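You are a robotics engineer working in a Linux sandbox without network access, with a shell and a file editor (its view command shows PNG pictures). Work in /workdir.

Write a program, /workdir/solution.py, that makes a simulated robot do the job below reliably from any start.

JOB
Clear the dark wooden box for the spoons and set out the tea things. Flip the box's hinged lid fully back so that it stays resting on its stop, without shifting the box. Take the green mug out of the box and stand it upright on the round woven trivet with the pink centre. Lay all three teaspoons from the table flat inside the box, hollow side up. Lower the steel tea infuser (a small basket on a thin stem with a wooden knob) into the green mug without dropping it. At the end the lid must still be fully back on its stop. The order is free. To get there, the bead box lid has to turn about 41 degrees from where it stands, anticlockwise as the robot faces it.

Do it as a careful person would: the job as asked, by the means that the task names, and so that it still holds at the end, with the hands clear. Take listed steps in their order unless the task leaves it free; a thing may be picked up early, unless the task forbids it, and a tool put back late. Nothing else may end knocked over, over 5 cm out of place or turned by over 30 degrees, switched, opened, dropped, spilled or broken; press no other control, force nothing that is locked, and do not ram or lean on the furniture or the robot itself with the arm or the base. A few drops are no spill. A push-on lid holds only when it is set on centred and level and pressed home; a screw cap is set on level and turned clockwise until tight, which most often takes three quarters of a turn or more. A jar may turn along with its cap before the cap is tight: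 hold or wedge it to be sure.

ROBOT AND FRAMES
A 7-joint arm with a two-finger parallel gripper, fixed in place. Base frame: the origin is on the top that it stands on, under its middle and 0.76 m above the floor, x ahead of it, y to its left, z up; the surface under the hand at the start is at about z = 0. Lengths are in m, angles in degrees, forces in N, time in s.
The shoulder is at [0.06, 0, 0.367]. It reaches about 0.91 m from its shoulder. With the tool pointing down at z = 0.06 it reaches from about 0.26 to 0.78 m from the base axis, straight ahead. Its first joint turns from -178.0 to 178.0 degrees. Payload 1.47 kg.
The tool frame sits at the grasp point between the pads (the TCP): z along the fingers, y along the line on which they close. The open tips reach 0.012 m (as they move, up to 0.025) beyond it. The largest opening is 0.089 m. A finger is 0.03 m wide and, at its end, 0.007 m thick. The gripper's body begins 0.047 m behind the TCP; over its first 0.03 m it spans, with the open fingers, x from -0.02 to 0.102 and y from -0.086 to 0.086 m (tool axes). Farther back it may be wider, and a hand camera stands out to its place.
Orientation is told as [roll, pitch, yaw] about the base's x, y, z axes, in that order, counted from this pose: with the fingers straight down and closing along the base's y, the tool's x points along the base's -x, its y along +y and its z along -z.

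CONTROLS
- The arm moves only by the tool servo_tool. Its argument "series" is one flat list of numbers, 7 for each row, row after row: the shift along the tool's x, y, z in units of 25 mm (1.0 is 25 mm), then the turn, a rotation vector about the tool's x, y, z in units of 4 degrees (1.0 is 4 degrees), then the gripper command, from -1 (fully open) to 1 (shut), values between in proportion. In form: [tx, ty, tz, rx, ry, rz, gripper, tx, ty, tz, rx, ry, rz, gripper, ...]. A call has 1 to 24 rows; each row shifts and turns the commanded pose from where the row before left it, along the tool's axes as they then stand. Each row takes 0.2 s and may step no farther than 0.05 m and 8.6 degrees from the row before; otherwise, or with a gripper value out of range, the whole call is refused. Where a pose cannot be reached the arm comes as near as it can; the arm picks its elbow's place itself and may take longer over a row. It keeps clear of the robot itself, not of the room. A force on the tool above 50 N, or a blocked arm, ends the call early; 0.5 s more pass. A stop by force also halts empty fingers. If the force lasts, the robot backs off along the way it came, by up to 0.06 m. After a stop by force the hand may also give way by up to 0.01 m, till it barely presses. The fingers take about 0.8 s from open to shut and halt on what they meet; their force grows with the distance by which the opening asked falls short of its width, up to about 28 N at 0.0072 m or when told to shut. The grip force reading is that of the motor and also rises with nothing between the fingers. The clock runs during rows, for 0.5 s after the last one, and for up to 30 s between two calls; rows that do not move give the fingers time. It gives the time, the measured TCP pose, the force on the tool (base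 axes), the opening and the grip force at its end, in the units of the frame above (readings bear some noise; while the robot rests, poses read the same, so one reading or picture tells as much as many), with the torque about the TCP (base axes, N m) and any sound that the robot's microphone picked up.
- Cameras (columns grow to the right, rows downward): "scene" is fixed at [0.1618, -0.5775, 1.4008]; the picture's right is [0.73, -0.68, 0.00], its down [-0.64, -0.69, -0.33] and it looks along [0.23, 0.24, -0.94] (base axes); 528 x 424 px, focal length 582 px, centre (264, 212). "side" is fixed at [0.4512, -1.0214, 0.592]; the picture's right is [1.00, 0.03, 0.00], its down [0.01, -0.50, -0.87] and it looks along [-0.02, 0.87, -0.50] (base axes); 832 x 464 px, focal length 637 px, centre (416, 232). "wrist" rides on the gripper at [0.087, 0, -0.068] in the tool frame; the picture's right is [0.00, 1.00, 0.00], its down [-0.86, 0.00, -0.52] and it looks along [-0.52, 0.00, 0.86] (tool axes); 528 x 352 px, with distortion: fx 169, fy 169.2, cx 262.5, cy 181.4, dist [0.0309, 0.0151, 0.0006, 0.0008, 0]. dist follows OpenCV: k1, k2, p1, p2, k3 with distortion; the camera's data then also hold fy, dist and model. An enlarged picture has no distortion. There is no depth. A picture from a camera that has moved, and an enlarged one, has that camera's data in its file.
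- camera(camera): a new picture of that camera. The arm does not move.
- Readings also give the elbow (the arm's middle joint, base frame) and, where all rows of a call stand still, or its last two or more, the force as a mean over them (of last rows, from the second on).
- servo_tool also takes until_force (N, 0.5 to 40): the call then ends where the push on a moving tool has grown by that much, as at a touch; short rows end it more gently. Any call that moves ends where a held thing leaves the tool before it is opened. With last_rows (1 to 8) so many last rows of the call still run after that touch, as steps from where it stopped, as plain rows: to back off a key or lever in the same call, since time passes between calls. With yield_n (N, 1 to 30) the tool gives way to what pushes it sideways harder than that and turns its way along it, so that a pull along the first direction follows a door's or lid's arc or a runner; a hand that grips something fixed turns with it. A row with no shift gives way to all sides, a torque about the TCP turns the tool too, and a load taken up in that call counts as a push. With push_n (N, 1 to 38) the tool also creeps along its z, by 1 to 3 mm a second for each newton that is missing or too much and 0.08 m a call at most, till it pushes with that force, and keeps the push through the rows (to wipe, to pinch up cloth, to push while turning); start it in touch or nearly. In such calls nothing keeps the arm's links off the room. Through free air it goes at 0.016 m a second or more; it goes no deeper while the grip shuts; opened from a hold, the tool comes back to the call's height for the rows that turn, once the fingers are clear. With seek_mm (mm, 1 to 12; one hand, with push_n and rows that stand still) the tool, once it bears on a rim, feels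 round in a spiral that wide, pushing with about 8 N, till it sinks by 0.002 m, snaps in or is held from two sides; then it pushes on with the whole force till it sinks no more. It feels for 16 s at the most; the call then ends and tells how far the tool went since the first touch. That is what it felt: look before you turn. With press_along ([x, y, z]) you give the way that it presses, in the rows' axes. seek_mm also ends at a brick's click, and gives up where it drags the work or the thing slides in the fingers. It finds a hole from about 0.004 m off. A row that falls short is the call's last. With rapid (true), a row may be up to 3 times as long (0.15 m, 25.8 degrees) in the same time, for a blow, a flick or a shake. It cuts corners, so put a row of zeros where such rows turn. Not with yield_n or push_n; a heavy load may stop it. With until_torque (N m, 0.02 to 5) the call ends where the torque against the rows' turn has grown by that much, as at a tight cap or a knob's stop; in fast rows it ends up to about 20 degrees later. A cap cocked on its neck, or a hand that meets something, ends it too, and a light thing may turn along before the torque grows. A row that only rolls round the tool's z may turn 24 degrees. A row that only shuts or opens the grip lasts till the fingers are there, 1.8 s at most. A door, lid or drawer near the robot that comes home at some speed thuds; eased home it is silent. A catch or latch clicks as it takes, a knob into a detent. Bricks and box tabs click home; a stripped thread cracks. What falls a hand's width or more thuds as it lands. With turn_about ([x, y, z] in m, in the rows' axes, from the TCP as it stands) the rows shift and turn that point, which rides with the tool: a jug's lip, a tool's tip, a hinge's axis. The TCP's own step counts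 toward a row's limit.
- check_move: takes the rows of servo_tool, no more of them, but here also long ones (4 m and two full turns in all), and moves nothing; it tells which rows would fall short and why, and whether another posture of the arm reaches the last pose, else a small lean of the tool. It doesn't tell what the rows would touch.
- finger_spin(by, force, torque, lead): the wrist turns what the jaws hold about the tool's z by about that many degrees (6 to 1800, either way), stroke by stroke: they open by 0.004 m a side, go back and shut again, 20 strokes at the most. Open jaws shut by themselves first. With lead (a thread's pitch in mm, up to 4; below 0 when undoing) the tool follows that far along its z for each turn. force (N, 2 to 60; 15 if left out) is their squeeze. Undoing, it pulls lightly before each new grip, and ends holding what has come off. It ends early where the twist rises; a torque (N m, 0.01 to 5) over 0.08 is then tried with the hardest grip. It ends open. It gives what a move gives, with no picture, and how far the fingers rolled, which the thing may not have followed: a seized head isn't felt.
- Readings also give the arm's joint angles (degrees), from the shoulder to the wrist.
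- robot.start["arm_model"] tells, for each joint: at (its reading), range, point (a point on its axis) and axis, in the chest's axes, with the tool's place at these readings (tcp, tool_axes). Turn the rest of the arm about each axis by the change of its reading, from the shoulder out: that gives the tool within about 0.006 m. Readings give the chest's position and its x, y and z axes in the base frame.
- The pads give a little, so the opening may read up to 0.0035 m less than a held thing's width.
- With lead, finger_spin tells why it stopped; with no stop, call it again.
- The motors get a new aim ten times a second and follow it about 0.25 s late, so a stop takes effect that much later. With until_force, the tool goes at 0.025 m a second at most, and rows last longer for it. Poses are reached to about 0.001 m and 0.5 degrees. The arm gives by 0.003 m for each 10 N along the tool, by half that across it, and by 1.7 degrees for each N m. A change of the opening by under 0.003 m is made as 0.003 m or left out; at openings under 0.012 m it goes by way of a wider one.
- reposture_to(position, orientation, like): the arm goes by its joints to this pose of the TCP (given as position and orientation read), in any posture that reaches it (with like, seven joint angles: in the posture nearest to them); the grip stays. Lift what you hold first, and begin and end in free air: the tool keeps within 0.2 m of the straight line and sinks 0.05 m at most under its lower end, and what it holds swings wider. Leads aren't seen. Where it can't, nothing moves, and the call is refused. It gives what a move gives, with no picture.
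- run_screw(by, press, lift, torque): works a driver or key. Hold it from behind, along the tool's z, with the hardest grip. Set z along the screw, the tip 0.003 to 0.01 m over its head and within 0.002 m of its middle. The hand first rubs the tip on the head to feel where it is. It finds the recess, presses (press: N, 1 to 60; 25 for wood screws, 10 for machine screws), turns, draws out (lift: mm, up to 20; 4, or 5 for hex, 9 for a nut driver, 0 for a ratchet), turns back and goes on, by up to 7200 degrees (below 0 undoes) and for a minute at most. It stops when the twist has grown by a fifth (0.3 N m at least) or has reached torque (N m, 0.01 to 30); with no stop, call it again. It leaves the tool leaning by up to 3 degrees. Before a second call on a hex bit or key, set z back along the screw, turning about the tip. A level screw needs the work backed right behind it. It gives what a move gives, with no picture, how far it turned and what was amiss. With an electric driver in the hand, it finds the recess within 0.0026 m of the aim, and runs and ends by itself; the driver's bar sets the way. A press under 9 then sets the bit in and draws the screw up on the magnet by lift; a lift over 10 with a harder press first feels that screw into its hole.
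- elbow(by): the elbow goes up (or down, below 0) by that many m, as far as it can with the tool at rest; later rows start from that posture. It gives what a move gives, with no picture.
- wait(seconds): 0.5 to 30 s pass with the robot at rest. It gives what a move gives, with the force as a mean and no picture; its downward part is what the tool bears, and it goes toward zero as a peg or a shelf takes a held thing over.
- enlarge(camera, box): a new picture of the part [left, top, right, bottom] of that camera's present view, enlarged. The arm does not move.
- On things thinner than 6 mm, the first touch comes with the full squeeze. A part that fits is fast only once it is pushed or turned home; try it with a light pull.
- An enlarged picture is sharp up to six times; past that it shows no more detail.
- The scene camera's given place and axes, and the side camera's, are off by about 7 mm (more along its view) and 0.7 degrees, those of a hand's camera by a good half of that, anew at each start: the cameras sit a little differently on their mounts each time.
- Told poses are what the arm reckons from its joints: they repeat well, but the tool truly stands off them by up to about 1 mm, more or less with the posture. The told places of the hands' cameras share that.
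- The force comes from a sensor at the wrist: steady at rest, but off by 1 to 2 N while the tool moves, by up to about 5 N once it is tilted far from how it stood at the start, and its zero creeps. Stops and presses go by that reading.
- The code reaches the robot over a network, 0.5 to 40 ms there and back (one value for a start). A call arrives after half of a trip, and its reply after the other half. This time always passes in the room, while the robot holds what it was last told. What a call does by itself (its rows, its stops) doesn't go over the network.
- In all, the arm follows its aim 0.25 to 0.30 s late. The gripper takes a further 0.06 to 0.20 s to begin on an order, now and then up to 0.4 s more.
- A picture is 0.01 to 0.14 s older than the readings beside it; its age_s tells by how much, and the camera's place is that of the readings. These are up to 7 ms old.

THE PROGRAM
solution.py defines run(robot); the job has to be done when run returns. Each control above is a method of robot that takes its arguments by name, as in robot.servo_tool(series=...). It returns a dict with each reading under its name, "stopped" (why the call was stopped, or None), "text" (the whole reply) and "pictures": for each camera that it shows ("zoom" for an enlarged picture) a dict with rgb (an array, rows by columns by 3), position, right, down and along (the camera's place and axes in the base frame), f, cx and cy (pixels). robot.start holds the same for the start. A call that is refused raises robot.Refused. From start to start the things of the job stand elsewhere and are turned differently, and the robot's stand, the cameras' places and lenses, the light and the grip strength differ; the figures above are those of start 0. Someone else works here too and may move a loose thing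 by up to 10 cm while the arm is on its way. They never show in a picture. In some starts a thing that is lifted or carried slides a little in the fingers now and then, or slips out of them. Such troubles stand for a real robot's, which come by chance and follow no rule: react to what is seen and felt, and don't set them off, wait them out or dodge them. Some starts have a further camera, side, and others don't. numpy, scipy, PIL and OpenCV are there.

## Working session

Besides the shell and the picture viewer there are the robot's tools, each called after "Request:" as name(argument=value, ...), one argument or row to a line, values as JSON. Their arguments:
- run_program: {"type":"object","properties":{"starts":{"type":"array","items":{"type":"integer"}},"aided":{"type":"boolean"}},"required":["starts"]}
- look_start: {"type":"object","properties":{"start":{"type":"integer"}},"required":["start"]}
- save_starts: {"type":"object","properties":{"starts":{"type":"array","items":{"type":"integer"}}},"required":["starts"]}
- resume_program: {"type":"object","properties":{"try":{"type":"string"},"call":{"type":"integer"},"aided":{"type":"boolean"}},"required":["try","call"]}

Start 0 reads:
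clock: 0.0
position: [0.391, 0.0209, 0.4134]
orientation: [0.0, 0.0, 0.0]
force: [0.0, 0.0, 0.0]
wrist_torque: [0.0, 0.0, 0.0]
finger_gap: 0.0888
grasp_force: 0.0
joint angles: [72.7, -49.6, -45.8, 127.3, -33.1, 91.8, -142.1]
elbow: [0.0371, -0.2018, 0.5851]
chest position: [0.0, -0.0, 0.3668]
chest axes: [[1.0, 0.0, 0.0], [0.0, 1.0, 0.0], [0.0, 0.0, 1.0]]
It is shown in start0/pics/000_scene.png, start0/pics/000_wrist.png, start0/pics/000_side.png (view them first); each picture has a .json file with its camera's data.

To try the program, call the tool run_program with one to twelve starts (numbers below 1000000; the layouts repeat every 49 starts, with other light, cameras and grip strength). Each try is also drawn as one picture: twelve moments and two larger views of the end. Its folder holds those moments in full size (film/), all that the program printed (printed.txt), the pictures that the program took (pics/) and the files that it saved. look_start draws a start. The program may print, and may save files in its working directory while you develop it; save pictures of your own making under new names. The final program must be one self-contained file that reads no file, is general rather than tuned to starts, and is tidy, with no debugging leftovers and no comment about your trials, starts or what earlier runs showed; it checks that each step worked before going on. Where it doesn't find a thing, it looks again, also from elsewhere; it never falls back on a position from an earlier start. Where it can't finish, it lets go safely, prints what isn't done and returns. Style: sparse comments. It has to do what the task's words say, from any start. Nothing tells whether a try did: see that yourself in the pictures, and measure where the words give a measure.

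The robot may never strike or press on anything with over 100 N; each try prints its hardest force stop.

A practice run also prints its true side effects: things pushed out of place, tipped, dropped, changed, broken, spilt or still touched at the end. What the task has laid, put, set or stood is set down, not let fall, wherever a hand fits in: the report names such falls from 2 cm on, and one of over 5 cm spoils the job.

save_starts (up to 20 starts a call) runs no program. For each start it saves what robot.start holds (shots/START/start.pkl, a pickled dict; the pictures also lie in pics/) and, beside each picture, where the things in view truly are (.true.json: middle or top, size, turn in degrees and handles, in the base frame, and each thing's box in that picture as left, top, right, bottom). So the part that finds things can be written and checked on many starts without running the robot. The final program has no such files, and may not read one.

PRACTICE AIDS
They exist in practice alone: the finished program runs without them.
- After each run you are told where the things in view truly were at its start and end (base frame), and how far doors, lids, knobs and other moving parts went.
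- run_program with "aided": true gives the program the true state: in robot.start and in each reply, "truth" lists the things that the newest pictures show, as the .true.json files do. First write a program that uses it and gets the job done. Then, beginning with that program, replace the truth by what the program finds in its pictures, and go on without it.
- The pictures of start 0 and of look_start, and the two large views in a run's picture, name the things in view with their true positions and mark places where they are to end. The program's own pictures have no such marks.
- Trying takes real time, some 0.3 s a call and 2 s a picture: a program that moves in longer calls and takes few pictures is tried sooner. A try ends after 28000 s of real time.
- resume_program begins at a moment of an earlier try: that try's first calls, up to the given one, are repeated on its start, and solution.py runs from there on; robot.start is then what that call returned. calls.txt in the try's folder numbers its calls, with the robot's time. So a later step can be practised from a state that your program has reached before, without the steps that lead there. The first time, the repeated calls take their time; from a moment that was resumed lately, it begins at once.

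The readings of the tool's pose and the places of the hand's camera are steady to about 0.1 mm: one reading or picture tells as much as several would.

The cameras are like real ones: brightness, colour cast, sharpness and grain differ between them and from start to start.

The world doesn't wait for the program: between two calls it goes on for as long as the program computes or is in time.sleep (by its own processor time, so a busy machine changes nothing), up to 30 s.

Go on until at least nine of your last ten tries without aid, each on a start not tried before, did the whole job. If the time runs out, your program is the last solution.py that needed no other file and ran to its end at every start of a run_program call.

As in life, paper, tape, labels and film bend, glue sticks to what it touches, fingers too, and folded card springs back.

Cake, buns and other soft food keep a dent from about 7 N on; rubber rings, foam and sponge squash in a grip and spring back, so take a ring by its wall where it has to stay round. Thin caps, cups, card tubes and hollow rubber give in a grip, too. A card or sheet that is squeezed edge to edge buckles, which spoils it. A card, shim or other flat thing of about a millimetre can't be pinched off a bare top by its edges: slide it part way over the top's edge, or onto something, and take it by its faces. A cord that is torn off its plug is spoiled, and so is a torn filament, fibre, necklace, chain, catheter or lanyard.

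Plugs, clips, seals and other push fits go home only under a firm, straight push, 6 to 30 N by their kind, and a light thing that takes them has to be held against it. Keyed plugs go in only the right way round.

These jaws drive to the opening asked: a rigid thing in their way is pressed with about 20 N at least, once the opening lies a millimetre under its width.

```bash
cd /workdir; ls -laR . | head -50; cat start0/pics/*.json; nproc; free -g; python3 -c "import cv2, scipy, numpy; print(cv2.__version__, scipy.__version__, numpy.__version__)"; python3 --version; pip list 2>/dev/null
```

```text
.:
total 16
drwxr-xr-x  4 agent agent 4096 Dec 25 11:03 .
drwxr-xr-x 22 root  root  4096 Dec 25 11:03 ..
drwxr-xr-x  2 agent agent 4096 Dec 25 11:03 pics
drwxr-xr-x  3 agent agent 4096 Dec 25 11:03 start0

./pics:
total 8
drwxr-xr-x 2 agent agent 4096 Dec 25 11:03 .
drwxr-xr-x 4 agent agent 4096 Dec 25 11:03 ..

./start0:
total 12
drwxr-xr-x 3 agent agent 4096 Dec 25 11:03 .
drwxr-xr-x 4 agent agent 4096 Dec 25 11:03 ..
drwxr-xr-x 2 agent agent 4096 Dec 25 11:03 pics

./start0/pics:
total 1328
drwxr-xr-x 2 agent agent   4096 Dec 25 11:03 .
drwxr-xr-x 3 agent agent   4096 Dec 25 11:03 ..
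-rw-r--r-- 1 agent agent    198 Jan  1  1970 000_scene.json
-rw-r--r-- 1 agent agent 407768 Jan  1  1970 000_scene.png
-rw-r--r-- 1 agent agent    197 Jan  1  1970 000_side.json
-rw-r--r-- 1 agent agent 609665 Jan  1  1970 000_side.png
-rw-r--r-- 1 agent agent    273 Jan  1  1970 000_wrist.json
-rw-r--r-- 1 agent agent 316394 Jan  1  1970 000_wrist.png
{"position": [0.1618, -0.5775, 1.4008], "right": [0.7334, -0.6798, 0.0], "down": [-0.6415, -0.6921, -0.3309], "along": [0.225, 0.2427, -0.9437], "f": 582.5, "cx": 264.0, "cy": 212.0, "age_s": 0.056}{"position": [0.4512, -1.0214, 0.592], "right": [0.9997, 0.0251, 0.0], "down": [0.0125, -0.4971, -0.8676], "along": [-0.0218, 0.8673, -0.4973], "f": 637.4, "cx": 416.0, "cy": 232.0, "age_s": 0.084}{"position": [0.3045, 0.0215, 0.4808], "right": [0.0013, 1.0, -0.0006], "down": [0.857, -0.0008, 0.5154], "along": [0.5154, -0.0012, -0.8569], "f": 169.0, "cx": 262.5, "cy": 181.4, "fy": 169.2, "dist": [0.0309, 0.0151, 0.0006, 0.0008, 0], "model": "radial", "age_s": 0.037}2
               total        used        free      shared  buff/cache   available
Mem:               3           0           3           0           0           3
Swap:              0           0           0
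4.12.0 1.16.1 2.3.5
Python 3.13.15
```

View /workdir/start0/pics/000_scene.png

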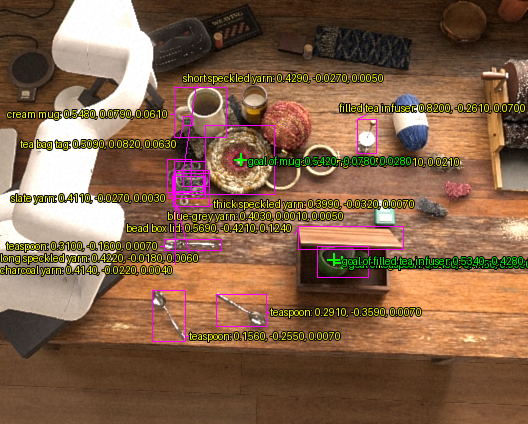

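View /workdir/start0/pics/000_wrist.png

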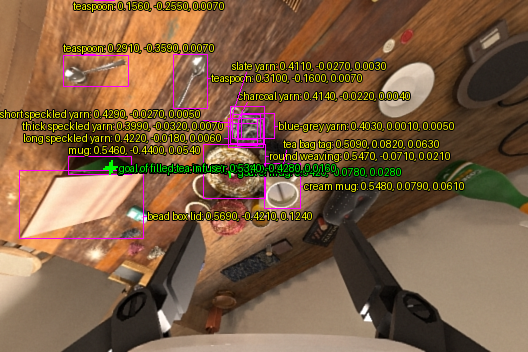

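View /workdir/start0/pics/000_side.png

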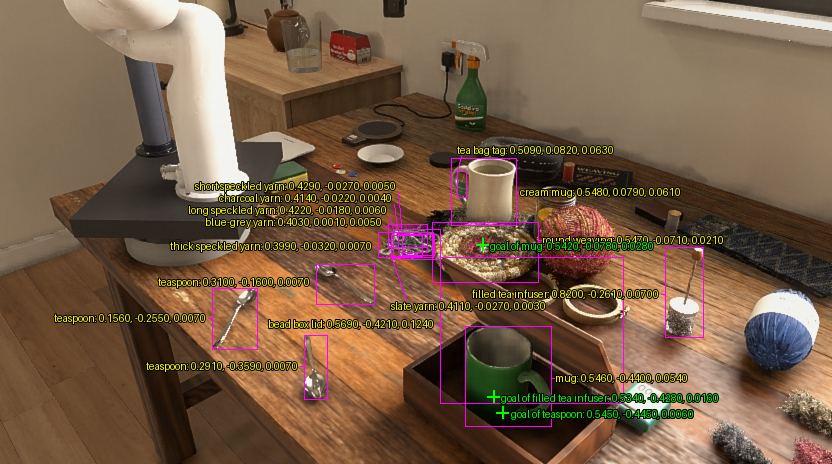

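Request:
save_starts(
  starts=[0,1,2,3,4,5,6,7,8,9,10,11,12,13,14,15,16,17,18,19],
)

```text
shots/0: start.pkl, pics/000_scene.true.json, pics/000_wrist.true.json, pics/000_side.true.json
shots/1: start.pkl, pics/000_scene.true.json, pics/000_wrist.true.json, pics/000_side.true.json
shots/2: start.pkl, pics/000_scene.true.json, pics/000_wrist.true.json, pics/000_side.true.json
shots/3: start.pkl, pics/000_scene.true.json, pics/000_wrist.true.json, pics/000_side.true.json
shots/4: start.pkl, pics/000_scene.true.json, pics/000_wrist.true.json, pics/000_side.true.json
shots/5: start.pkl, pics/000_scene.true.json, pics/000_wrist.true.json, pics/000_side.true.json
shots/6: start.pkl, pics/000_scene.true.json, pics/000_wrist.true.json, pics/000_side.true.json
shots/7: start.pkl, pics/000_scene.true.json, pics/000_wrist.true.json, pics/000_side.true.json
shots/8: start.pkl, pics/000_scene.true.json, pics/000_wrist.true.json, pics/000_side.true.json
shots/9: start.pkl, pics/000_scene.true.json, pics/000_wrist.true.json, pics/000_side.true.json
shots/10: start.pkl, pics/000_scene.true.json, pics/000_wrist.true.json, pics/000_side.true.json
shots/11: start.pkl, pics/000_scene.true.json, pics/000_wrist.true.json, pics/000_side.true.json
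shots/12: start.pkl, pics/000_scene.true.json, pics/000_wrist.true.json, pics/000_side.true.json
shots/13: start.pkl, pics/000_scene.true.json, pics/000_wrist.true.json, pics/000_side.true.json
shots/14: start.pkl, pics/000_scene.true.json, pics/000_wrist.true.json, pics/000_side.true.json
shots/15: start.pkl, pics/000_scene.true.json, pics/000_wrist.true.json, pics/000_side.true.json
shots/16: start.pkl, pics/000_scene.true.json, pics/000_wrist.true.json, pics/000_side.true.json
shots/17: start.pkl, pics/000_scene.true.json, pics/000_wrist.true.json, pics/000_side.true.json
shots/18: start.pkl, pics/000_scene.true.json, pics/000_wrist.true.json, pics/000_side.true.json
shots/19: start.pkl, pics/000_scene.true.json, pics/000_wrist.true.json, pics/000_side.true.json
```

```bash
cd /workdir; ls shots/0 shots/0/pics; cat shots/0/pics/000_scene.true.json; echo; python3 -c "
import pickle
s=pickle.load(open('shots/0/start.pkl','rb'))
for k,v in s.items():
    if k=='pictures':
        for c,p in v.items(): print(c,{a:(b if a!='rgb' else b.shape) for a,b in p.items()})
    else: print(k,v)
"
```

```text
shots/0:
pics
start.pkl

shots/0/pics:
000_scene.json
000_scene.png
000_scene.true.json
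000_side.json
000_side.png
000_side.true.json
000_wrist.json
000_wrist.png
000_wrist.true.json
{"time_s": 0.0, "things": [{"name": "bead box lid", "centre": [0.569, -0.421, 0.124], "handles": [[0.542, -0.448, 0.185]], "moves": "turns", "axis": [-0.71, 0.71, 0.0], "pivot": [0.596, -0.394, 0.055], "now": 58.6, "shut_open": [0.0, 100.0], "box": [298, 226, 403, 249]}, {"name": "mug", "centre": [0.546, -0.44, 0.054], "size": [0.116, 0.078, 0.095], "yaw": -45.0, "tilt": 0, "foot_top_z": [0.006, 0.101], "handles": [[0.584, -0.478, 0.061]], "box": [317, 246, 368, 277]}, {"name": "round weaving", "centre": [0.547, -0.071, 0.021], "size": [0.174, 0.188, 0.023], "yaw": -45.0, "tilt": 0, "foot_top_z": [0.009, 0.033], "box": [205, 125, 274, 194]}, {"name": "teaspoon", "centre": [0.291, -0.359, 0.007], "size": [0.14, 0.029, 0.014], "yaw": -74.0, "tilt": 0, "foot_top_z": [0.0, 0.014], "handles": [[0.285, -0.34, 0.007]], "box": [216, 294, 266, 326]}, {"name": "bead box", "top": [0.545, -0.445, 0.006], "size": [0.2, 0.12], "yaw": -45.0}, {"name": "teaspoon", "centre": [0.156, -0.255, 0.007], "size": [0.14, 0.029, 0.014], "yaw": 80.0, "tilt": 0, "foot_top_z": [0.0, 0.014], "handles": [[0.152, -0.274, 0.007]], "box": [152, 290, 185, 341]}, {"name": "teaspoon", "centre": [0.31, -0.16, 0.007], "size": [0.14, 0.029, 0.014], "yaw": 137.0, "tilt": 0, "foot_top_z": [0.0, 0.014], "handles": [[0.324, -0.173, 0.007]], "box": [164, 239, 221, 250]}, {"name": "filled tea infuser", "centre": [0.82, -0.261, 0.07], "size": [0.04, 0.04, 0.14], "yaw": -59.0, "tilt": 0, "foot_top_z": [0.0, 0.14], "box": [357, 119, 376, 153]}, {"name": "tea bag tag", "centre": [0.509, 0.082, 0.063], "moves": "turns", "axis": [0.64, 0.77, -0.03], "pivot": [0.514, 0.088, 0.098], "now": 1.2, "shut_open": [-35.0, 35.0], "box": [183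, 116, 192, 125]}, {"name": "cream mug", "centre": [0.548, 0.079, 0.061], "size": [0.126, 0.087, 0.108], "yaw": -45.0, "tilt": 2, "foot_top_z": [0.004, 0.117], "box": [174, 87, 226, 137]}, {"name": "blue-grey yarn", "centre": [0.403, 0.001, 0.005], "corners": [[0.443, 0.026, 0.002], [0.433, 0.047, 0.002], [0.378, -0.023, 0.006], [0.402, -0.039, 0.007]], "top_z": 0.012, "box": [167, 159, 191, 192]}, {"name": "thick speckled yarn", "centre": [0.399, -0.032, 0.007], "corners": [[0.4, 0.017, 0.002], [0.363, -0.022, 0.003], [0.366, -0.066, 0.004], [0.453, -0.051, 0.006]], "top_z": 0.017, "box": [173, 173, 209, 206]}, {"name": "long speckled yarn", "centre": [0.422, -0.018, 0.006], "corners": [[0.465, 0.004, 0.002], [0.409, 0.012, 0.008], [0.386, -0.021, 0.017], [0.413, -0.073, 0.002]], "top_z": 0.018, "box": [174, 161, 205, 198]}, {"name": "charcoal yarn", "centre": [0.414, -0.022, 0.004], "corners": [[0.437, -0.007, 0.005], [0.388, -0.006, 0.002], [0.404, -0.045, 0.005], [0.443, -0.043, 0.006]], "top_z": 0.01, "box": [175, 170, 203, 191]}, {"name": "short speckled yarn", "centre": [0.429, -0.027, 0.005], "corners": [[0.455, -0.017, 0.002], [0.421, -0.004, 0.008], [0.401, -0.025, 0.006], [0.451, -0.058, 0.002]], "top_z": 0.011, "box": [183, 170, 209, 186]}, {"name": "slate yarn", "centre": [0.411, -0.027, 0.003], "corners": [[0.405, 0.006, 0.002], [0.38, -0.006, 0.007], [0.413, -0.066, 0.002], [0.436, -0.056, 0.002]], "top_z": 0.01, "box": [172, 176, 204, 194]}]}
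stopped None
text clock: 0.0
position: [0.391, 0.0209, 0.4134]
orientation: [0.0, 0.0, 0.0]
force: [0.0, 0.0, 0.0]
wrist_torque: [0.0, 0.0, 0.0]
finger_gap: 0.0888
grasp_force: 0.0
joint angles: [72.7, -49.6, -45.8, 127.3, -33.1, 91.8, -142.1]
elbow: [0.0371, -0.2018, 0.5851]
chest position: [0.0, -0.0, 0.3668]
chest axes: [[1.0, 0.0, 0.0], [0.0, 1.0, 0.0], [0.0, 0.0, 1.0]]
clock 0.0
position [0.391, 0.0209, 0.4134]
orientation [0.0, 0.0, 0.0]
force [0.0, 0.0, 0.0]
wrist_torque [0.0, 0.0, 0.0]
finger_gap 0.0888
grasp_force 0.0
joint angles [72.7, -49.6, -45.8, 127.3, -33.1, 91.8, -142.1]
elbow [0.0371, -0.2018, 0.5851]
chest position [0.0, -0.0, 0.3668]
chest axes [[1.0, 0.0, 0.0], [0.0, 1.0, 0.0], [0.0, 0.0, 1.0]]
scene {'position': array([ 0.1618, -0.5775,  1.4008]), 'right': array([ 0.7334, -0.6798,  0.    ]), 'down': array([-0.6415, -0.6921, -0.3309]), 'along': array([ 0.225 ,  0.2427, -0.9437]), 'f': 582.5, 'cx': 264.0, 'cy': 212.0, 'age_s': 0.056, 'rgb': (424, 528, 3)}
wrist {'position': array([0.3045, 0.0215, 0.4808]), 'right': array([ 1.3e-03,  1.0e+00, -6.0e-04]), 'down': array([ 8.570e-01, -8.000e-04,  5.154e-01]), 'along': array([ 0.5154, -0.0012, -0.8569]), 'f': 169.0, 'cx': 262.5, 'cy': 181.4, 'fy': 169.2, 'dist': array([0.0309, 0.0151, 0.0006, 0.0008, 0.    ]), 'model': 'radial', 'age_s': 0.037, 'rgb': (352, 528, 3)}
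side {'position': array([ 0.4512, -1.0214,  0.592 ]), 'right': array([0.9997, 0.0251, 0.    ]), 'down': array([ 0.0125, -0.4971, -0.8676]), 'along': array([-0.0218,  0.8673, -0.4973]), 'f': 637.4, 'cx': 416.0, 'cy': 232.0, 'age_s': 0.084, 'rgb': (464, 832, 3)}
arm_model {'at': [72.72, -49.59, -45.75, 127.27, -33.07, 91.76, -142.05], 'range': [[-175.0, 175.0], [-116.0, 118.0], [-175.0, 175.0], [-3.0, 181.0], [-175.0, 175.0], [-95.0, 178.0], [-175.0, 175.0]], 'point': [[0.06, 0.0, 0.0], [0.06, 0.0, 0.0], [-0.0063, -0.213, 0.19], [0.0367, -0.2015, 0.2178], [0.3311, -0.0256, 0.2931], [0.3311, -0.0256, 0.2931], [0.391, 0.0212, 0.1961]], 'axis': [[0.0, 0.0, 1.0], [-0.9549, 0.297, 0.0], [-0.2261, -0.7271, 0.6482], [-0.5284, 0.6506, 0.5455], [0.7882, 0.6147, 0.0303], [-0.615, 0.7886, 0.0001], [-0.0003, -0.0001, -1.0]], 'slides': [False, False, False, False, False, False, False], 'tcp': [0.391, 0.0211, 0.0463], 'tool_axes': [[-1.0, -0.0001, 0.0003], [-0.0001, 1.0, -0.0001], [-0.0003, -0.0001, -1.0]]}
```

Request:
save_starts(
  starts=[20,21,22,23,24,25,26,27,28,29,30,31,32,33,34,35,36,37,38,39],
)

```text
shots/20: start.pkl, pics/000_scene.true.json, pics/000_wrist.true.json, pics/000_side.true.json
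shots/21: start.pkl, pics/000_scene.true.json, pics/000_wrist.true.json, pics/000_side.true.json
shots/22: start.pkl, pics/000_scene.true.json, pics/000_wrist.true.json, pics/000_side.true.json
shots/23: start.pkl, pics/000_scene.true.json, pics/000_wrist.true.json, pics/000_side.true.json
shots/24: start.pkl, pics/000_scene.true.json, pics/000_wrist.true.json, pics/000_side.true.json
shots/25: start.pkl, pics/000_scene.true.json, pics/000_wrist.true.json, pics/000_side.true.json
shots/26: start.pkl, pics/000_scene.true.json, pics/000_wrist.true.json, pics/000_side.true.json
shots/27: start.pkl, pics/000_scene.true.json, pics/000_wrist.true.json, pics/000_side.true.json
shots/28: start.pkl, pics/000_scene.true.json, pics/000_wrist.true.json, pics/000_side.true.json
shots/29: start.pkl, pics/000_scene.true.json, pics/000_wrist.true.json, pics/000_side.true.json
shots/30: start.pkl, pics/000_scene.true.json, pics/000_wrist.true.json, pics/000_side.true.json
shots/31: start.pkl, pics/000_scene.true.json, pics/000_wrist.true.json, pics/000_side.true.json
shots/32: start.pkl, pics/000_scene.true.json, pics/000_wrist.true.json, pics/000_side.true.json
shots/33: start.pkl, pics/000_scene.true.json, pics/000_wrist.true.json, pics/000_side.true.json
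shots/34: start.pkl, pics/000_scene.true.json, pics/000_wrist.true.json, pics/000_side.true.json
shots/35: start.pkl, pics/000_scene.true.json, pics/000_wrist.true.json, pics/000_side.true.json
shots/36: start.pkl, pics/000_scene.true.json, pics/000_wrist.true.json, pics/000_side.true.json
shots/37: start.pkl, pics/000_scene.true.json, pics/000_wrist.true.json, pics/000_side.true.json
shots/38: start.pkl, pics/000_scene.true.json, pics/000_wrist.true.json, pics/000_side.true.json
shots/39: start.pkl, pics/000_scene.true.json, pics/000_wrist.true.json, pics/000_side.true.json
```

Request:
save_starts(
  starts=[40,41,42,43,44,45,46,47,48,49,50,51,52,53,54,55,56,57,58,59],
)

```text
shots/40: start.pkl, pics/000_scene.true.json, pics/000_wrist.true.json, pics/000_side.true.json
shots/41: start.pkl, pics/000_scene.true.json, pics/000_wrist.true.json, pics/000_side.true.json
shots/42: start.pkl, pics/000_scene.true.json, pics/000_wrist.true.json, pics/000_side.true.json
shots/43: start.pkl, pics/000_scene.true.json, pics/000_wrist.true.json, pics/000_side.true.json
shots/44: start.pkl, pics/000_scene.true.json, pics/000_wrist.true.json, pics/000_side.true.json
shots/45: start.pkl, pics/000_scene.true.json, pics/000_wrist.true.json, pics/000_side.true.json
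shots/46: start.pkl, pics/000_scene.true.json, pics/000_wrist.true.json, pics/000_side.true.json
shots/47: start.pkl, pics/000_scene.true.json, pics/000_wrist.true.json, pics/000_side.true.json
shots/48: start.pkl, pics/000_scene.true.json, pics/000_wrist.true.json, pics/000_side.true.json
shots/49: start.pkl, pics/000_scene.true.json, pics/000_wrist.true.json, pics/000_side.true.json
shots/50: start.pkl, pics/000_scene.true.json, pics/000_wrist.true.json, pics/000_side.true.json
shots/51: start.pkl, pics/000_scene.true.json, pics/000_wrist.true.json, pics/000_side.true.json
shots/52: start.pkl, pics/000_scene.true.json, pics/000_wrist.true.json, pics/000_side.true.json
shots/53: start.pkl, pics/000_scene.true.json, pics/000_wrist.true.json, pics/000_side.true.json
shots/54: start.pkl, pics/000_scene.true.json, pics/000_wrist.true.json, pics/000_side.true.json
shots/55: start.pkl, pics/000_scene.true.json, pics/000_wrist.true.json, pics/000_side.true.json
shots/56: start.pkl, pics/000_scene.true.json, pics/000_wrist.true.json, pics/000_side.true.json
shots/57: start.pkl, pics/000_scene.true.json, pics/000_wrist.true.json, pics/000_side.true.json
shots/58: start.pkl, pics/000_scene.true.json, pics/000_wrist.true.json, pics/000_side.true.json
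shots/59: start.pkl, pics/000_scene.true.json, pics/000_wrist.true.json, pics/000_side.true.json
```

```bash
cd /workdir; cat > tab.py <<'E'
import json,pickle,glob,os,numpy as np
for s in range(60):
    if not os.path.exists(f'shots/{s}'): continue
    T={}
    for f in glob.glob(f'shots/{s}/pics/*.true.json'):
        for t in json.load(open(f))['things']:
            k=(t['name'],tuple(t.get('centre',t.get('top'))))
            T[k]=t
    st=pickle.load(open(f'shots/{s}/start.pkl','rb'))
    g=lambda n:[t for t in T.values() if t['name']==n]
    o=f"{s} {'S' if 'side' in st['pictures'] else '-'} "
    for t in g('bead box'): o+=f"box{t['top']}{t['size']}{t['yaw']:.0f} "
    for t in g('bead box lid'): o+=f"lid{t['now']} "
    for t in g('mug'): o+=f"mug{t['centre'][:2]}{t['yaw']:.0f} "
    for t in g('round weaving'): o+=f"tr{t['centre'][:2]} "
    for t in g('filled tea infuser'): o+=f"inf{t['centre'][:2]} "
    for t in g('teaspoon'): o+=f"sp{t['centre'][:2]}{t['yaw']:.0f} "
    print(o.replace(', ',',').replace('0.','.'))
E
python3 tab.py
```

```text
0 S box[.545,-.445,.006][.2,.12]-45 lid58.6 mug[.546,-.44]-45 tr[.547,-.071] inf[.82,-.261] sp[.291,-.359]-74 sp[.156,-.255]80 sp[.31,-.16]137 
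1 S lid58.6 mug[.648,.075]0 tr[.387,.336] inf[.611,.472] sp[.428,-.055]12 sp[.301,.025]83 sp[.421,.165]177 
2 S box[.7,.07,.006][.2,.12]0 lid58.6 mug[.698,.075]0 tr[.437,.336] inf[.793,.309] sp[.3,-.035]167 sp[.503,-.073]-17 sp[.428,.183]-172 
3 S box[.65,.07,.006][.2,.12]0 lid58.6 mug[.648,.075]0 tr[.387,.336] inf[.612,.465] sp[.465,-.07]-34 sp[.332,-.042]-73 sp[.326,.168]-13 
4 S box[.7,.07,.006][.2,.12]0 lid58.6 mug[.698,.075]0 tr[.437,.336] inf[.719,.432] sp[.584,-.053]-163 sp[.348,.06]-64 sp[.469,.193]-12 
5 S box[.7,.07,.006][.2,.12]0 lid58.6 mug[.698,.075]0 tr[.437,.336] inf[.758,.295] sp[.374,.06]-143 sp[.423,-.089]21 sp[.572,.186]5 Traceback (most recent call last):
  File "/workdir/tab.py", line 12, in <module>
    for t in g('bead box'): o+=f"box{t['top']}{t['size']}{t['yaw']:.0f} "
                                     ~^^^^^^^
KeyError: 'top'
```

```bash
cd /workdir; grep -ho '{"name": "bead box",[^}]*}' shots/{0,1,2,6,7,8}/pics/*.true.json; sed -i "s/o+=f\"box{t\['top'\]}/o+=f\"box{t.get('top',t.get('centre'))}/" tab.py; python3 tab.py
```

```text
{"name": "bead box", "top": [0.545, -0.445, 0.006], "size": [0.2, 0.12], "yaw": -45.0}
{"name": "bead box", "top": [0.545, -0.445, 0.006], "size": [0.2, 0.12], "yaw": -45.0}
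{"name": "bead box", "top": [0.545, -0.445, 0.006], "size": [0.2, 0.12], "yaw": -45.0}
{"name": "bead box", "top": [0.7, 0.07, 0.006], "size": [0.2, 0.12], "yaw": 0.0}
{"name": "bead box", "top": [0.7, 0.07, 0.006], "size": [0.2, 0.12], "yaw": 0.0}
{"name": "bead box", "top": [0.7, 0.07, 0.006], "size": [0.2, 0.12], "yaw": 0.0}
{"name": "bead box", "top": [0.7, 0.07, 0.006], "size": [0.2, 0.12], "yaw": 0.0}
{"name": "bead box", "centre": [0.7, 0.07, 0.028], "size": [0.22, 0.14, 0.055], "yaw": 0.0, "tilt": 0, "foot_top_z": [0.0, 0.055], "box": [241, 248, 340, 386]}
{"name": "bead box", "top": [0.7, 0.07, 0.006], "size": [0.2, 0.12], "yaw": 0.0}
{"name": "bead box", "centre": [0.7, 0.07, 0.028], "size": [0.22, 0.14, 0.055], "yaw": 0.0, "tilt": 0, "foot_top_z": [0.0, 0.055], "box": [395, 327, 587, 464]}
{"name": "bead box", "top": [0.7, 0.07, 0.006], "size": [0.2, 0.12], "yaw": 0.0}
{"name": "bead box", "centre": [0.7, 0.07, 0.028], "size": [0.22, 0.14, 0.055], "yaw": 0.0, "tilt": 0, "foot_top_z": [0.0, 0.055], "box": [244, 165, 300, 236]}
{"name": "bead box", "top": [0.7, 0.07, 0.006], "size": [0.2, 0.12], "yaw": 0.0}
{"name": "bead box", "top": [0.7, 0.07, 0.006], "size": [0.2, 0.12], "yaw": 0.0}
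{"name": "bead box", "top": [0.7, 0.07, 0.006], "size": [0.2, 0.12], "yaw": 0.0}
{"name": "bead box", "top": [0.545, -0.445, 0.006], "size": [0.2, 0.12], "yaw": -45.0}
{"name": "bead box", "top": [0.545, -0.445, 0.006], "size": [0.2, 0.12], "yaw": -45.0}
{"name": "bead box", "top": [0.545, -0.445, 0.006], "size": [0.2, 0.12], "yaw": -45.0}
0 S box[.545,-.445,.006][.2,.12]-45 lid58.6 mug[.546,-.44]-45 tr[.547,-.071] inf[.82,-.261] sp[.291,-.359]-74 sp[.156,-.255]80 sp[.31,-.16]137 
1 S lid58.6 mug[.648,.075]0 tr[.387,.336] inf[.611,.472] sp[.428,-.055]12 sp[.301,.025]83 sp[.421,.165]177 
2 S box[.7,.07,.006][.2,.12]0 lid58.6 mug[.698,.075]0 tr[.437,.336] inf[.793,.309] sp[.3,-.035]167 sp[.503,-.073]-17 sp[.428,.183]-172 
3 S box[.65,.07,.006][.2,.12]0 lid58.6 mug[.648,.075]0 tr[.387,.336] inf[.612,.465] sp[.465,-.07]-34 sp[.332,-.042]-73 sp[.326,.168]-13 
4 S box[.7,.07,.006][.2,.12]0 lid58.6 mug[.698,.075]0 tr[.437,.336] inf[.719,.432] sp[.584,-.053]-163 sp[.348,.06]-64 sp[.469,.193]-12 
5 S box[.7,.07,.006][.2,.12]0 lid58.6 mug[.698,.075]0 tr[.437,.336] inf[.758,.295] sp[.374,.06]-143 sp[.423,-.089]21 sp[.572,.186]5 
6 S box[.7,.07,.006][.2,.12]0 box[.7,.07,.028][.22,.14,.055]0 lid58.6 mug[.698,.075]0 tr[.437,.336] inf[.723,.217] sp[.487,-.1]-169 sp[.292,-.082]114 sp[.447,.102]-179 
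7 S box[.7,.07,.006][.2,.12]0 lid58.6 mug[.698,.075]0 tr[.437,.336] inf[.772,.339] sp[.468,.005]175 sp[.372,-.061]-2 sp[.298,.08]-89 
8 S box[.545,-.445,.006][.2,.12]-45 lid58.6 mug[.547,-.44]-45 tr[.547,-.071] inf[.814,-.15] sp[.278,-.163]-88 sp[.319,-.44]160 sp[.33,-.34]-48 
9 S box[.7,.07,.006][.2,.12]0 lid58.6 mug[.698,.075]0 tr[.437,.336] inf[.74,.219] sp[.608,-.112]173 sp[.296,-.078]-171 sp[.439,-.019]-179 
10 S box[.7,.07,.006][.2,.12]0 box[.7,.07,.028][.22,.14,.055]0 lid58.6 mug[.698,.075]0 tr[.437,.336] inf[.689,.45] sp[.642,-.052]0 sp[.475,-.021]23 sp[.496,.193]-172 
11 S box[.7,.07,.006][.2,.12]0 lid58.6 mug[.698,.075]0 tr[.437,.336] inf[.561,.208] sp[.551,-.091]-179 sp[.262,-.074]-163 sp[.314,.154]143 
12 S box[.7,.07,.006][.2,.12]0 lid58.6 mug[.698,.075]0 tr[.437,.336] inf[.677,.225] sp[.265,.002]51 sp[.526,-.073]-118 sp[.437,.089]-44 
13 S box[.7,.07,.006][.2,.12]0 lid58.6 mug[.698,.075]0 tr[.437,.336] inf[.792,.293] sp[.505,-.071]138 sp[.395,-.087]99 sp[.441,.172]176 
14 S box[.545,-.445,.006][.2,.12]-45 lid58.6 mug[.546,-.44]-45 tr[.547,-.071] inf[.826,-.245] sp[.449,-.547]127 sp[.193,-.131]-21 sp[.284,-.194]53 
15 S box[.7,.07,.006][.2,.12]0 lid58.6 mug[.698,.075]0 tr[.437,.336] inf[.784,.35] sp[.262,-.019]77 sp[.458,-.085]-115 sp[.335,.139]121 
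16 S box[.7,.07,.006][.2,.12]0 lid58.6 mug[.698,.075]0 tr[.437,.336] inf[.728,.449] sp[.467,-.039]104 sp[.267,-.063]-32 sp[.48,.152]41 
17 S box[.545,-.445,.006][.2,.12]-45 lid58.6 mug[.546,-.44]-45 tr[.547,-.071] inf[.555,-.264] sp[.231,-.187]116 sp[.292,-.422]-47 sp[.392,-.209]142 
18 S box[.7,.07,.006][.2,.12]0 lid58.6 mug[.698,.075]0 tr[.437,.336] inf[.679,.45] sp[.607,-.095]163 sp[.266,-.083]83 sp[.498,.147]-30 
19 S box[.65,.07,.006][.2,.12]0 lid58.6 mug[.648,.075]0 tr[.387,.336] inf[.776,.305] sp[.385,-.04]-112 sp[.242,-.09]-38 sp[.361,.155]144 
20 S lid58.6 mug[.476,-.37]-45 tr[.476,-.001] inf[.752,-.314] sp[.12,-.206]116 sp[.262,-.38]-171 sp[.369,-.15]-52 
21 S box[.65,.07,.028][.22,.14,.055]0 lid58.6 mug[.648,.075]0 tr[.387,.336] inf[.807,.317] sp[.333,.07]26 sp[.294,-.07]118 sp[.599,.173]-176 
22 S box[.65,.07,.028][.22,.14,.055]0 lid58.6 mug[.648,.075]0 tr[.387,.336] inf[.703,.369] sp[.473,-.075]-7 sp[.242,-.104]27 sp[.441,.19]161 
23 S box[.7,.07,.006][.2,.12]0 lid58.6 mug[.698,.075]0 tr[.437,.336] inf[.761,.284] sp[.48,-.057]5 sp[.333,-.049]50 sp[.418,.123]7 
24 S lid58.6 mug[.476,-.37]-45 tr[.476,-.001] inf[.8,-.128] sp[.337,-.479]124 sp[.082,-.222]110 sp[.255,-.066]177 
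25 S box[.7,.07,.006][.2,.12]0 lid58.6 mug[.698,.075]0 tr[.437,.336] inf[.813,.293] sp[.584,-.086]-145 sp[.248,-.011]-116 sp[.341,.115]-169 
26 S box[.7,.07,.006][.2,.12]0 lid58.6 mug[.698,.075]0 tr[.437,.336] inf[.677,.448] sp[.618,-.071]-144 sp[.29,-.023]-164 sp[.428,.14]60 
27 S box[.7,.07,.006][.2,.12]0 lid58.6 mug[.698,.075]0 tr[.437,.336] inf[.782,.41] sp[.447,.027]53 sp[.467,-.091]165 sp[.29,.092]-66 
28 S box[.7,.07,.006][.2,.12]0 lid58.6 mug[.698,.075]0 tr[.437,.336] inf[.63,.185] sp[.483,-.016]-80 sp[.383,-.058]46 sp[.426,.136]58 
29 S box[.7,.07,.006][.2,.12]0 box[.7,.07,.028][.22,.14,.055]0 lid58.6 mug[.698,.075]0 tr[.437,.336] inf[.74,.451] sp[.331,-.094]165 sp[.259,.12]-117 sp[.393,.067]44 
30 S box[.65,.07,.006][.2,.12]0 lid58.6 mug[.648,.075]0 tr[.387,.336] inf[.696,.218] sp[.275,.011]-168 sp[.446,-.09]67 sp[.432,.168]174 
31 S box[.7,.07,.006][.2,.12]0 lid58.6 mug[.698,.075]0 tr[.437,.336] inf[.8,.325] sp[.364,-.082]177 sp[.364,.036]77 sp[.413,.155]-6 
32 S box[.7,.07,.006][.2,.12]0 lid58.6 mug[.698,.075]0 tr[.437,.336] inf[.752,.327] sp[.304,.045]36 sp[.452,-.084]-140 sp[.481,.095]173 
33 S box[.7,.07,.006][.2,.12]0 lid58.6 mug[.698,.075]0 tr[.437,.336] inf[.699,.209] sp[.403,.109]-123 sp[.393,-.072]134 sp[.59,.174]6 
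34 S box[.7,.07,.006][.2,.12]0 lid58.6 mug[.698,.075]0 tr[.437,.336] inf[.68,.217] sp[.266,-.057]-161 sp[.212,.067]-84 sp[.455,.139]114 
35 S box[.7,.07,.006][.2,.12]0 lid58.6 mug[.698,.075]0 tr[.437,.336] inf[.774,.44] sp[.368,.051]-172 sp[.193,.098]-59 sp[.448,.206]179 
36 S box[.7,.07,.006][.2,.12]0 lid58.6 mug[.698,.075]0 tr[.437,.336] inf[.819,.31] sp[.455,-.065]115 sp[.309,.012]-64 sp[.545,.1]-76 
37 S box[.474,-.374,.006][.2,.12]-45 lid58.6 mug[.476,-.37]-45 tr[.476,-.001] inf[.774,-.343] sp[.214,-.141]-57 sp[.129,-.232]51 sp[.347,-.132]-59 
38 S box[.7,.07,.006][.2,.12]0 lid58.6 mug[.698,.075]0 tr[.437,.336] inf[.635,.18] sp[.449,-.098]167 sp[.24,-.041]-42 sp[.493,.143]158 
39 S box[.7,.07,.006][.2,.12]0 lid58.6 mug[.698,.075]0 tr[.437,.336] inf[.808,.325] sp[.341,-.084]-88 sp[.216,.094]-150 sp[.475,.161]-136 
40 S box[.65,.07,.006][.2,.12]0 lid58.6 mug[.648,.075]0 tr[.387,.336] inf[.651,.178] sp[.24,.053]46 sp[.457,-.11]165 sp[.33,.028]88 
41 S box[.7,.07,.006][.2,.12]0 lid58.6 mug[.698,.075]0 tr[.437,.336] inf[.748,.302] sp[.52,-.074]22 sp[.227,.002]-133 sp[.563,.185]-3 
42 S box[.65,.07,.006][.2,.12]0 lid58.6 mug[.648,.075]0 tr[.387,.336] inf[.698,.401] sp[.315,-.028]66 sp[.548,-.106]-4 sp[.411,.165]-2 
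43 S box[.65,.07,.006][.2,.12]0 lid58.6 mug[.648,.075]0 tr[.387,.336] inf[.517,.187] sp[.646,-.115]163 sp[.458,-.058]-113 sp[.252,.111]-4 
44 S box[.65,.07,.006][.2,.12]0 lid58.6 mug[.648,.075]0 tr[.387,.336] inf[.768,.294] sp[.354,-.082]105 sp[.515,-.083]155 sp[.367,.135]9 
45 S box[.7,.07,.006][.2,.12]0 lid58.6 mug[.698,.075]0 tr[.437,.336] inf[.692,.25] sp[.47,-.078]-21 sp[.231,.114]-19 sp[.452,.175]29 
46 S box[.7,.07,.006][.2,.12]0 lid58.6 mug[.698,.075]0 tr[.437,.336] inf[.605,.187] sp[.306,.05]-79 sp[.496,-.069]-23 sp[.334,.154]178 
47 S lid58.6 mug[.698,.075]0 tr[.437,.336] inf[.643,.197] sp[.506,.064]28 sp[.263,-.024]-147 sp[.491,.166]-179 
48 S lid58.6 mug[.698,.075]0 tr[.437,.336] inf[.747,.451] sp[.474,-.075]-179 sp[.248,-.048]34 sp[.624,.198]178 
49 S box[.545,-.445,.006][.2,.12]-45 lid58.6 mug[.546,-.44]-45 tr[.547,-.071] inf[.82,-.261] sp[.291,-.359]-74 sp[.156,-.255]80 sp[.31,-.16]137 
50 S box[.65,.07,.006][.2,.12]0 box[.65,.07,.028][.22,.14,.055]0 lid58.6 mug[.648,.075]0 tr[.387,.336] inf[.611,.472] sp[.428,-.055]12 sp[.301,.025]83 sp[.421,.165]177 
51 S box[.7,.07,.006][.2,.12]0 lid58.6 mug[.698,.075]0 tr[.437,.336] inf[.793,.309] sp[.3,-.035]167 sp[.503,-.073]-17 sp[.428,.183]-172 
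52 S box[.65,.07,.006][.2,.12]0 lid58.6 mug[.648,.075]0 tr[.387,.336] inf[.612,.465] sp[.465,-.07]-34 sp[.332,-.042]-73 sp[.326,.168]-13 
53 S box[.7,.07,.006][.2,.12]0 lid58.6 mug[.698,.075]0 tr[.437,.336] inf[.719,.432] sp[.584,-.053]-163 sp[.348,.06]-64 sp[.469,.193]-12 
54 S box[.7,.07,.006][.2,.12]0 lid58.6 mug[.698,.075]0 tr[.437,.336] inf[.758,.295] sp[.374,.06]-143 sp[.423,-.089]21 sp[.572,.186]5 
55 S box[.7,.07,.006][.2,.12]0 lid58.6 mug[.698,.075]0 tr[.437,.336] inf[.723,.217] sp[.487,-.1]-169 sp[.292,-.082]114 sp[.447,.102]-179 
56 S lid58.6 mug[.698,.075]0 tr[.437,.336] inf[.772,.339] sp[.468,.005]175 sp[.372,-.061]-2 sp[.298,.08]-89 
57 S box[.545,-.445,.006][.2,.12]-45 lid58.6 mug[.546,-.44]-45 tr[.547,-.071] inf[.814,-.151] sp[.278,-.163]-88 sp[.319,-.441]160 sp[.33,-.34]-48 
58 S box[.7,.07,.006][.2,.12]0 lid58.6 mug[.698,.075]0 tr[.437,.336] inf[.74,.219] sp[.608,-.112]173 sp[.296,-.078]-171 sp[.439,-.019]-179 
59 S box[.7,.07,.006][.2,.12]0 lid58.6 mug[.698,.075]0 tr[.437,.336] inf[.689,.45] sp[.642,-.052]0 sp[.475,-.021]23 sp[.496,.193]-172 
```

```bash
cd /workdir; mkdir -p v; cat > mont.py <<'E'
import pickle,sys,numpy as np,cv2
def load(s): return pickle.load(open(f'/workdir/shots/{s}/start.pkl','rb'))
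def mont(ims,cols,out):
    h=max(i.shape[0] for i in ims);w=max(i.shape[1] for i in ims)
    rows=(len(ims)+cols-1)//cols
    M=np.zeros((rows*h,cols*w,3),np.uint8)
    for k,i in enumerate(ims):
        if i.ndim==2: i=np.dstack([i]*3)
        M[k//cols*h:k//cols*h+i.shape[0],k%cols*w:k%cols*w+i.shape[1]]=i
    cv2.imwrite(out,M[...,::-1])
if __name__=='__main__':
    cam=sys.argv[1]; ss=[int(a) for a in sys.argv[3:]]
    ims=[]
    for s in ss:
        i=load(s)['pictures'][cam]['rgb'].copy()
        cv2.putText(i,str(s),(5,20),0,.7,(255,255,0),2); ims.append(i)
    mont(ims,int(sys.argv[2]),'/workdir/v/m.png')
E
python3 mont.py scene 3 0 1 2 3 4 5 6 8 20; cp v/m.png v/m1.png; python3 mont.py side 2 0 1 2 3 4 5; cp v/m.png v/m2.png;  python3 mont.py wrist 3 0 1 2 3 4 5 6 8 20
python3 - <<'E'
from mont import *
for s in range(0,60,3):
    st=load(s)
    print(s,st['position'],st['orientation'],st['joint angles'],st['chest position'],[ (c,p['rgb'].shape[:2],p['position'].round(2).tolist(),p['f']) for c,p in st['pictures'].items()])
E
```

```text
0 [0.391, 0.0209, 0.4134] [0.0, 0.0, 0.0] [72.7, -49.6, -45.8, 127.3, -33.1, 91.8, -142.1] [0.0, -0.0, 0.3668] [('scene', (424, 528), [0.16, -0.58, 1.4], 582.5), ('wrist', (352, 528), [0.3, 0.02, 0.48], 169.0), ('side', (464, 832), [0.45, -1.02, 0.59], 637.4)]
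3 [0.3691, -0.0303, 0.3857] [0.0, 0.0, 0.0] [69.0, -61.2, -47.1, 133.7, -40.1, 95.6, -143.1] [-0.0001, -0.0001, 0.367] [('scene', (424, 528), [0.77, -0.02, 1.34], 582.5), ('wrist', (352, 528), [0.28, -0.03, 0.45], 169.0), ('side', (464, 832), [0.36, -0.59, 0.52], 506.9)]
6 [0.4753, 0.0426, 0.3502] [0.0, 0.0, 0.0] [87.5, -36.9, -66.9, 122.4, -34.6, 76.7, -145.4] [-0.0001, 0.0001, 0.367] [('scene', (424, 528), [0.81, -0.02, 1.05], 582.5), ('wrist', (352, 528), [0.39, 0.04, 0.42], 169.0), ('side', (464, 832), [1.23, -0.35, 0.42], 581.8)]
9 [0.3816, 0.0887, 0.4364] [0.0, 0.1, 0.0] [65.7, -37.2, -35.6, 124.5, -20.6, 87.5, -143.0] [0.0, -0.0, 0.3669] [('scene', (424, 528), [0.67, -0.14, 1.4], 582.5), ('wrist', (352, 528), [0.3, 0.09, 0.5], 169.0), ('side', (464, 832), [1.18, -0.3, 0.56], 553.8)]
12 [0.4414, -0.1724, 0.3946] [0.0, 0.0, 0.0] [-57.7, -13.7, 30.0, 118.1, 7.1, 73.9, 149.6] [0.0, 0.0, 0.3671] [('scene', (424, 528), [0.73, -0.08, 1.01], 582.5), ('wrist', (352, 528), [0.36, -0.17, 0.46], 169.0), ('side', (464, 832), [1.09, -0.4, 0.51], 578.8)]
15 [0.2184, 0.3234, 0.3857] [0.0, 0.0, 0.0] [57.8, -23.1, 5.2, 129.8, 2.1, 73.3, -118.1] [0.0002, 0.0002, 0.367] [('scene', (424, 528), [0.61, -0.25, 1.37], 582.5), ('wrist', (352, 528), [0.13, 0.32, 0.45], 169.0), ('side', (464, 832), [1.1, -0.43, 0.5], 607.3)]
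18 [0.409, 0.3425, 0.3483] [-0.1, 0.1, 0.0] [38.7, 3.1, 5.9, 109.8, -0.4, 67.3, -135.3] [0.0, 0.0002, 0.3668] [('scene', (424, 528), [0.56, -0.0, 1.12], 582.5), ('wrist', (352, 528), [0.32, 0.34, 0.42], 169.0), ('side', (464, 832), [1.26, -0.8, 0.54], 637.4)]
21 [0.3913, 0.0251, 0.383] [0.0, -0.1, -0.1] [71.8, -49.9, -47.6, 132.1, -34.5, 87.1, -141.4] [0.0, -0.0002, 0.367] [('scene', (424, 528), [0.36, 0.28, 1.13], 582.5), ('wrist', (352, 528), [0.3, 0.02, 0.45], 169.0), ('side', (464, 832), [-0.2, -0.82, 0.73], 637.4)]
24 [0.2917, -0.3064, 0.4424] [0.0, 0.0, 0.0] [-57.9, -18.4, 4.1, 116.6, 1.3, 81.8, 125.9] [0.0001, 0.0, 0.3669] [('scene', (424, 528), [0.55, -0.11, 1.15], 363.7), ('wrist', (352, 528), [0.21, -0.31, 0.51], 169.0), ('side', (464, 832), [0.33, -1.02, 0.43], 513.6)]
27 [0.343, 0.2384, 0.4086] [0.0, 0.0, 0.0] [44.8, -21.2, -3.9, 124.5, -1.5, 76.7, -138.5] [-0.0001, -0.0, 0.367] [('scene', (424, 528), [0.52, -0.11, 1.1], 550.2), ('wrist', (352, 528), [0.26, 0.24, 0.48], 169.0), ('side', (464, 832), [0.88, -0.59, 0.53], 637.4)]
30 [0.3345, 0.4165, 0.419] [0.0, 0.0, 0.0] [49.9, 3.8, 7.0, 97.4, -0.5, 78.9, -123.0] [-0.0001, 0.0001, 0.367] [('scene', (424, 528), [0.64, -0.02, 1.01], 492.7), ('wrist', (352, 528), [0.25, 0.42, 0.49], 169.0), ('side', (464, 832), [-0.08, 0.72, 0.39], 555.9)]
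33 [0.4345, -0.1985, 0.3786] [0.0, 0.0, 0.1] [-58.9, -11.9, 28.4, 119.5, 6.0, 71.1, 147.0] [0.0, 0.0, 0.367] [('scene', (424, 528), [0.71, -0.1, 1.0], 582.5), ('wrist', (352, 528), [0.35, -0.2, 0.45], 169.0), ('side', (464, 832), [1.19, -0.19, 0.53], 528.8)]
36 [0.4637, -0.2582, 0.4149] [0.0, 0.0, 0.0] [-33.2, -0.1, 0.5, 102.6, 0.0, 77.5, 147.4] [0.0001, 0.0001, 0.367] [('scene', (424, 528), [0.43, 0.01, 1.06], 462.4), ('wrist', (352, 528), [0.38, -0.26, 0.48], 169.0), ('side', (464, 832), [1.05, -0.53, 0.49], 637.4)]
39 [0.3822, 0.0998, 0.3663] [-0.1, 0.0, -0.3] [71.0, -39.3, -42.2, 134.9, -26.0, 77.8, -137.8] [-0.0001, -0.0001, 0.3669] [('scene', (424, 528), [0.63, -0.01, 1.12], 582.5), ('wrist', (352, 528), [0.3, 0.1, 0.43], 169.0), ('side', (464, 832), [-0.12, -0.93, 0.73], 637.4)]
42 [0.4661, 0.0065, 0.4307] [0.0, 0.0, 0.0] [83.2, -39.6, -59.1, 112.4, -33.2, 90.5, -149.3] [-0.0002, -0.0, 0.3669] [('scene', (424, 528), [0.71, 0.11, 1.04], 582.5), ('wrist', (352, 528), [0.38, 0.01, 0.5], 169.0), ('side', (464, 832), [0.33, -0.61, 0.54], 517.8)]
45 [0.3854, 0.1835, 0.4005] [0.0, 0.0, 0.0] [58.5, -22.8, -24.3, 125.1, -9.4, 76.1, -141.8] [-0.0001, 0.0, 0.3671] [('scene', (424, 528), [0.71, -0.05, 1.0], 582.5), ('wrist', (352, 528), [0.3, 0.18, 0.47], 169.0), ('side', (464, 832), [1.33, -0.58, 0.59], 637.4)]
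48 [0.3661, 0.1388, 0.3931] [0.0, 0.0, 0.0] [63.4, -33.4, -30.5, 131.8, -16.6, 78.3, -139.3] [-0.0, 0.0, 0.3671] [('scene', (424, 528), [0.6, 0.13, 1.13], 499.9), ('wrist', (352, 528), [0.28, 0.14, 0.46], 169.0), ('side', (464, 832), [0.16, -0.94, 0.68], 637.4)]
51 [0.4602, -0.0519, 0.4016] [0.0, 0.0, 0.0] [-94.8, -48.5, 60.9, 116.7, 40.9, 91.6, 136.5] [-0.0, -0.0001, 0.3672] [('scene', (424, 528), [0.59, 0.12, 1.09], 582.5), ('wrist', (352, 528), [0.37, -0.05, 0.47], 169.0), ('side', (464, 832), [0.96, -0.52, 0.54], 637.4)]
54 [0.3955, 0.2407, 0.3516] [0.0, 0.0, 0.0] [43.8, -11.8, -7.5, 125.4, -1.7, 66.4, -142.9] [-0.0001, -0.0001, 0.3669] [('scene', (424, 528), [0.68, 0.01, 1.05], 582.5), ('wrist', (352, 528), [0.31, 0.24, 0.42], 169.0), ('side', (464, 832), [0.95, -0.53, 0.5], 637.4)]
57 [0.2645, -0.2874, 0.3804] [0.0, 0.0, 0.0] [-60.1, -24.4, 4.7, 131.7, 2.0, 72.7, 123.6] [-0.0, 0.0001, 0.3672] [('scene', (424, 528), [0.4, -0.55, 1.01], 481.9), ('wrist', (352, 528), [0.18, -0.29, 0.45], 169.0), ('side', (464, 832), [-0.02, -0.84, 0.56], 540.0)]
```

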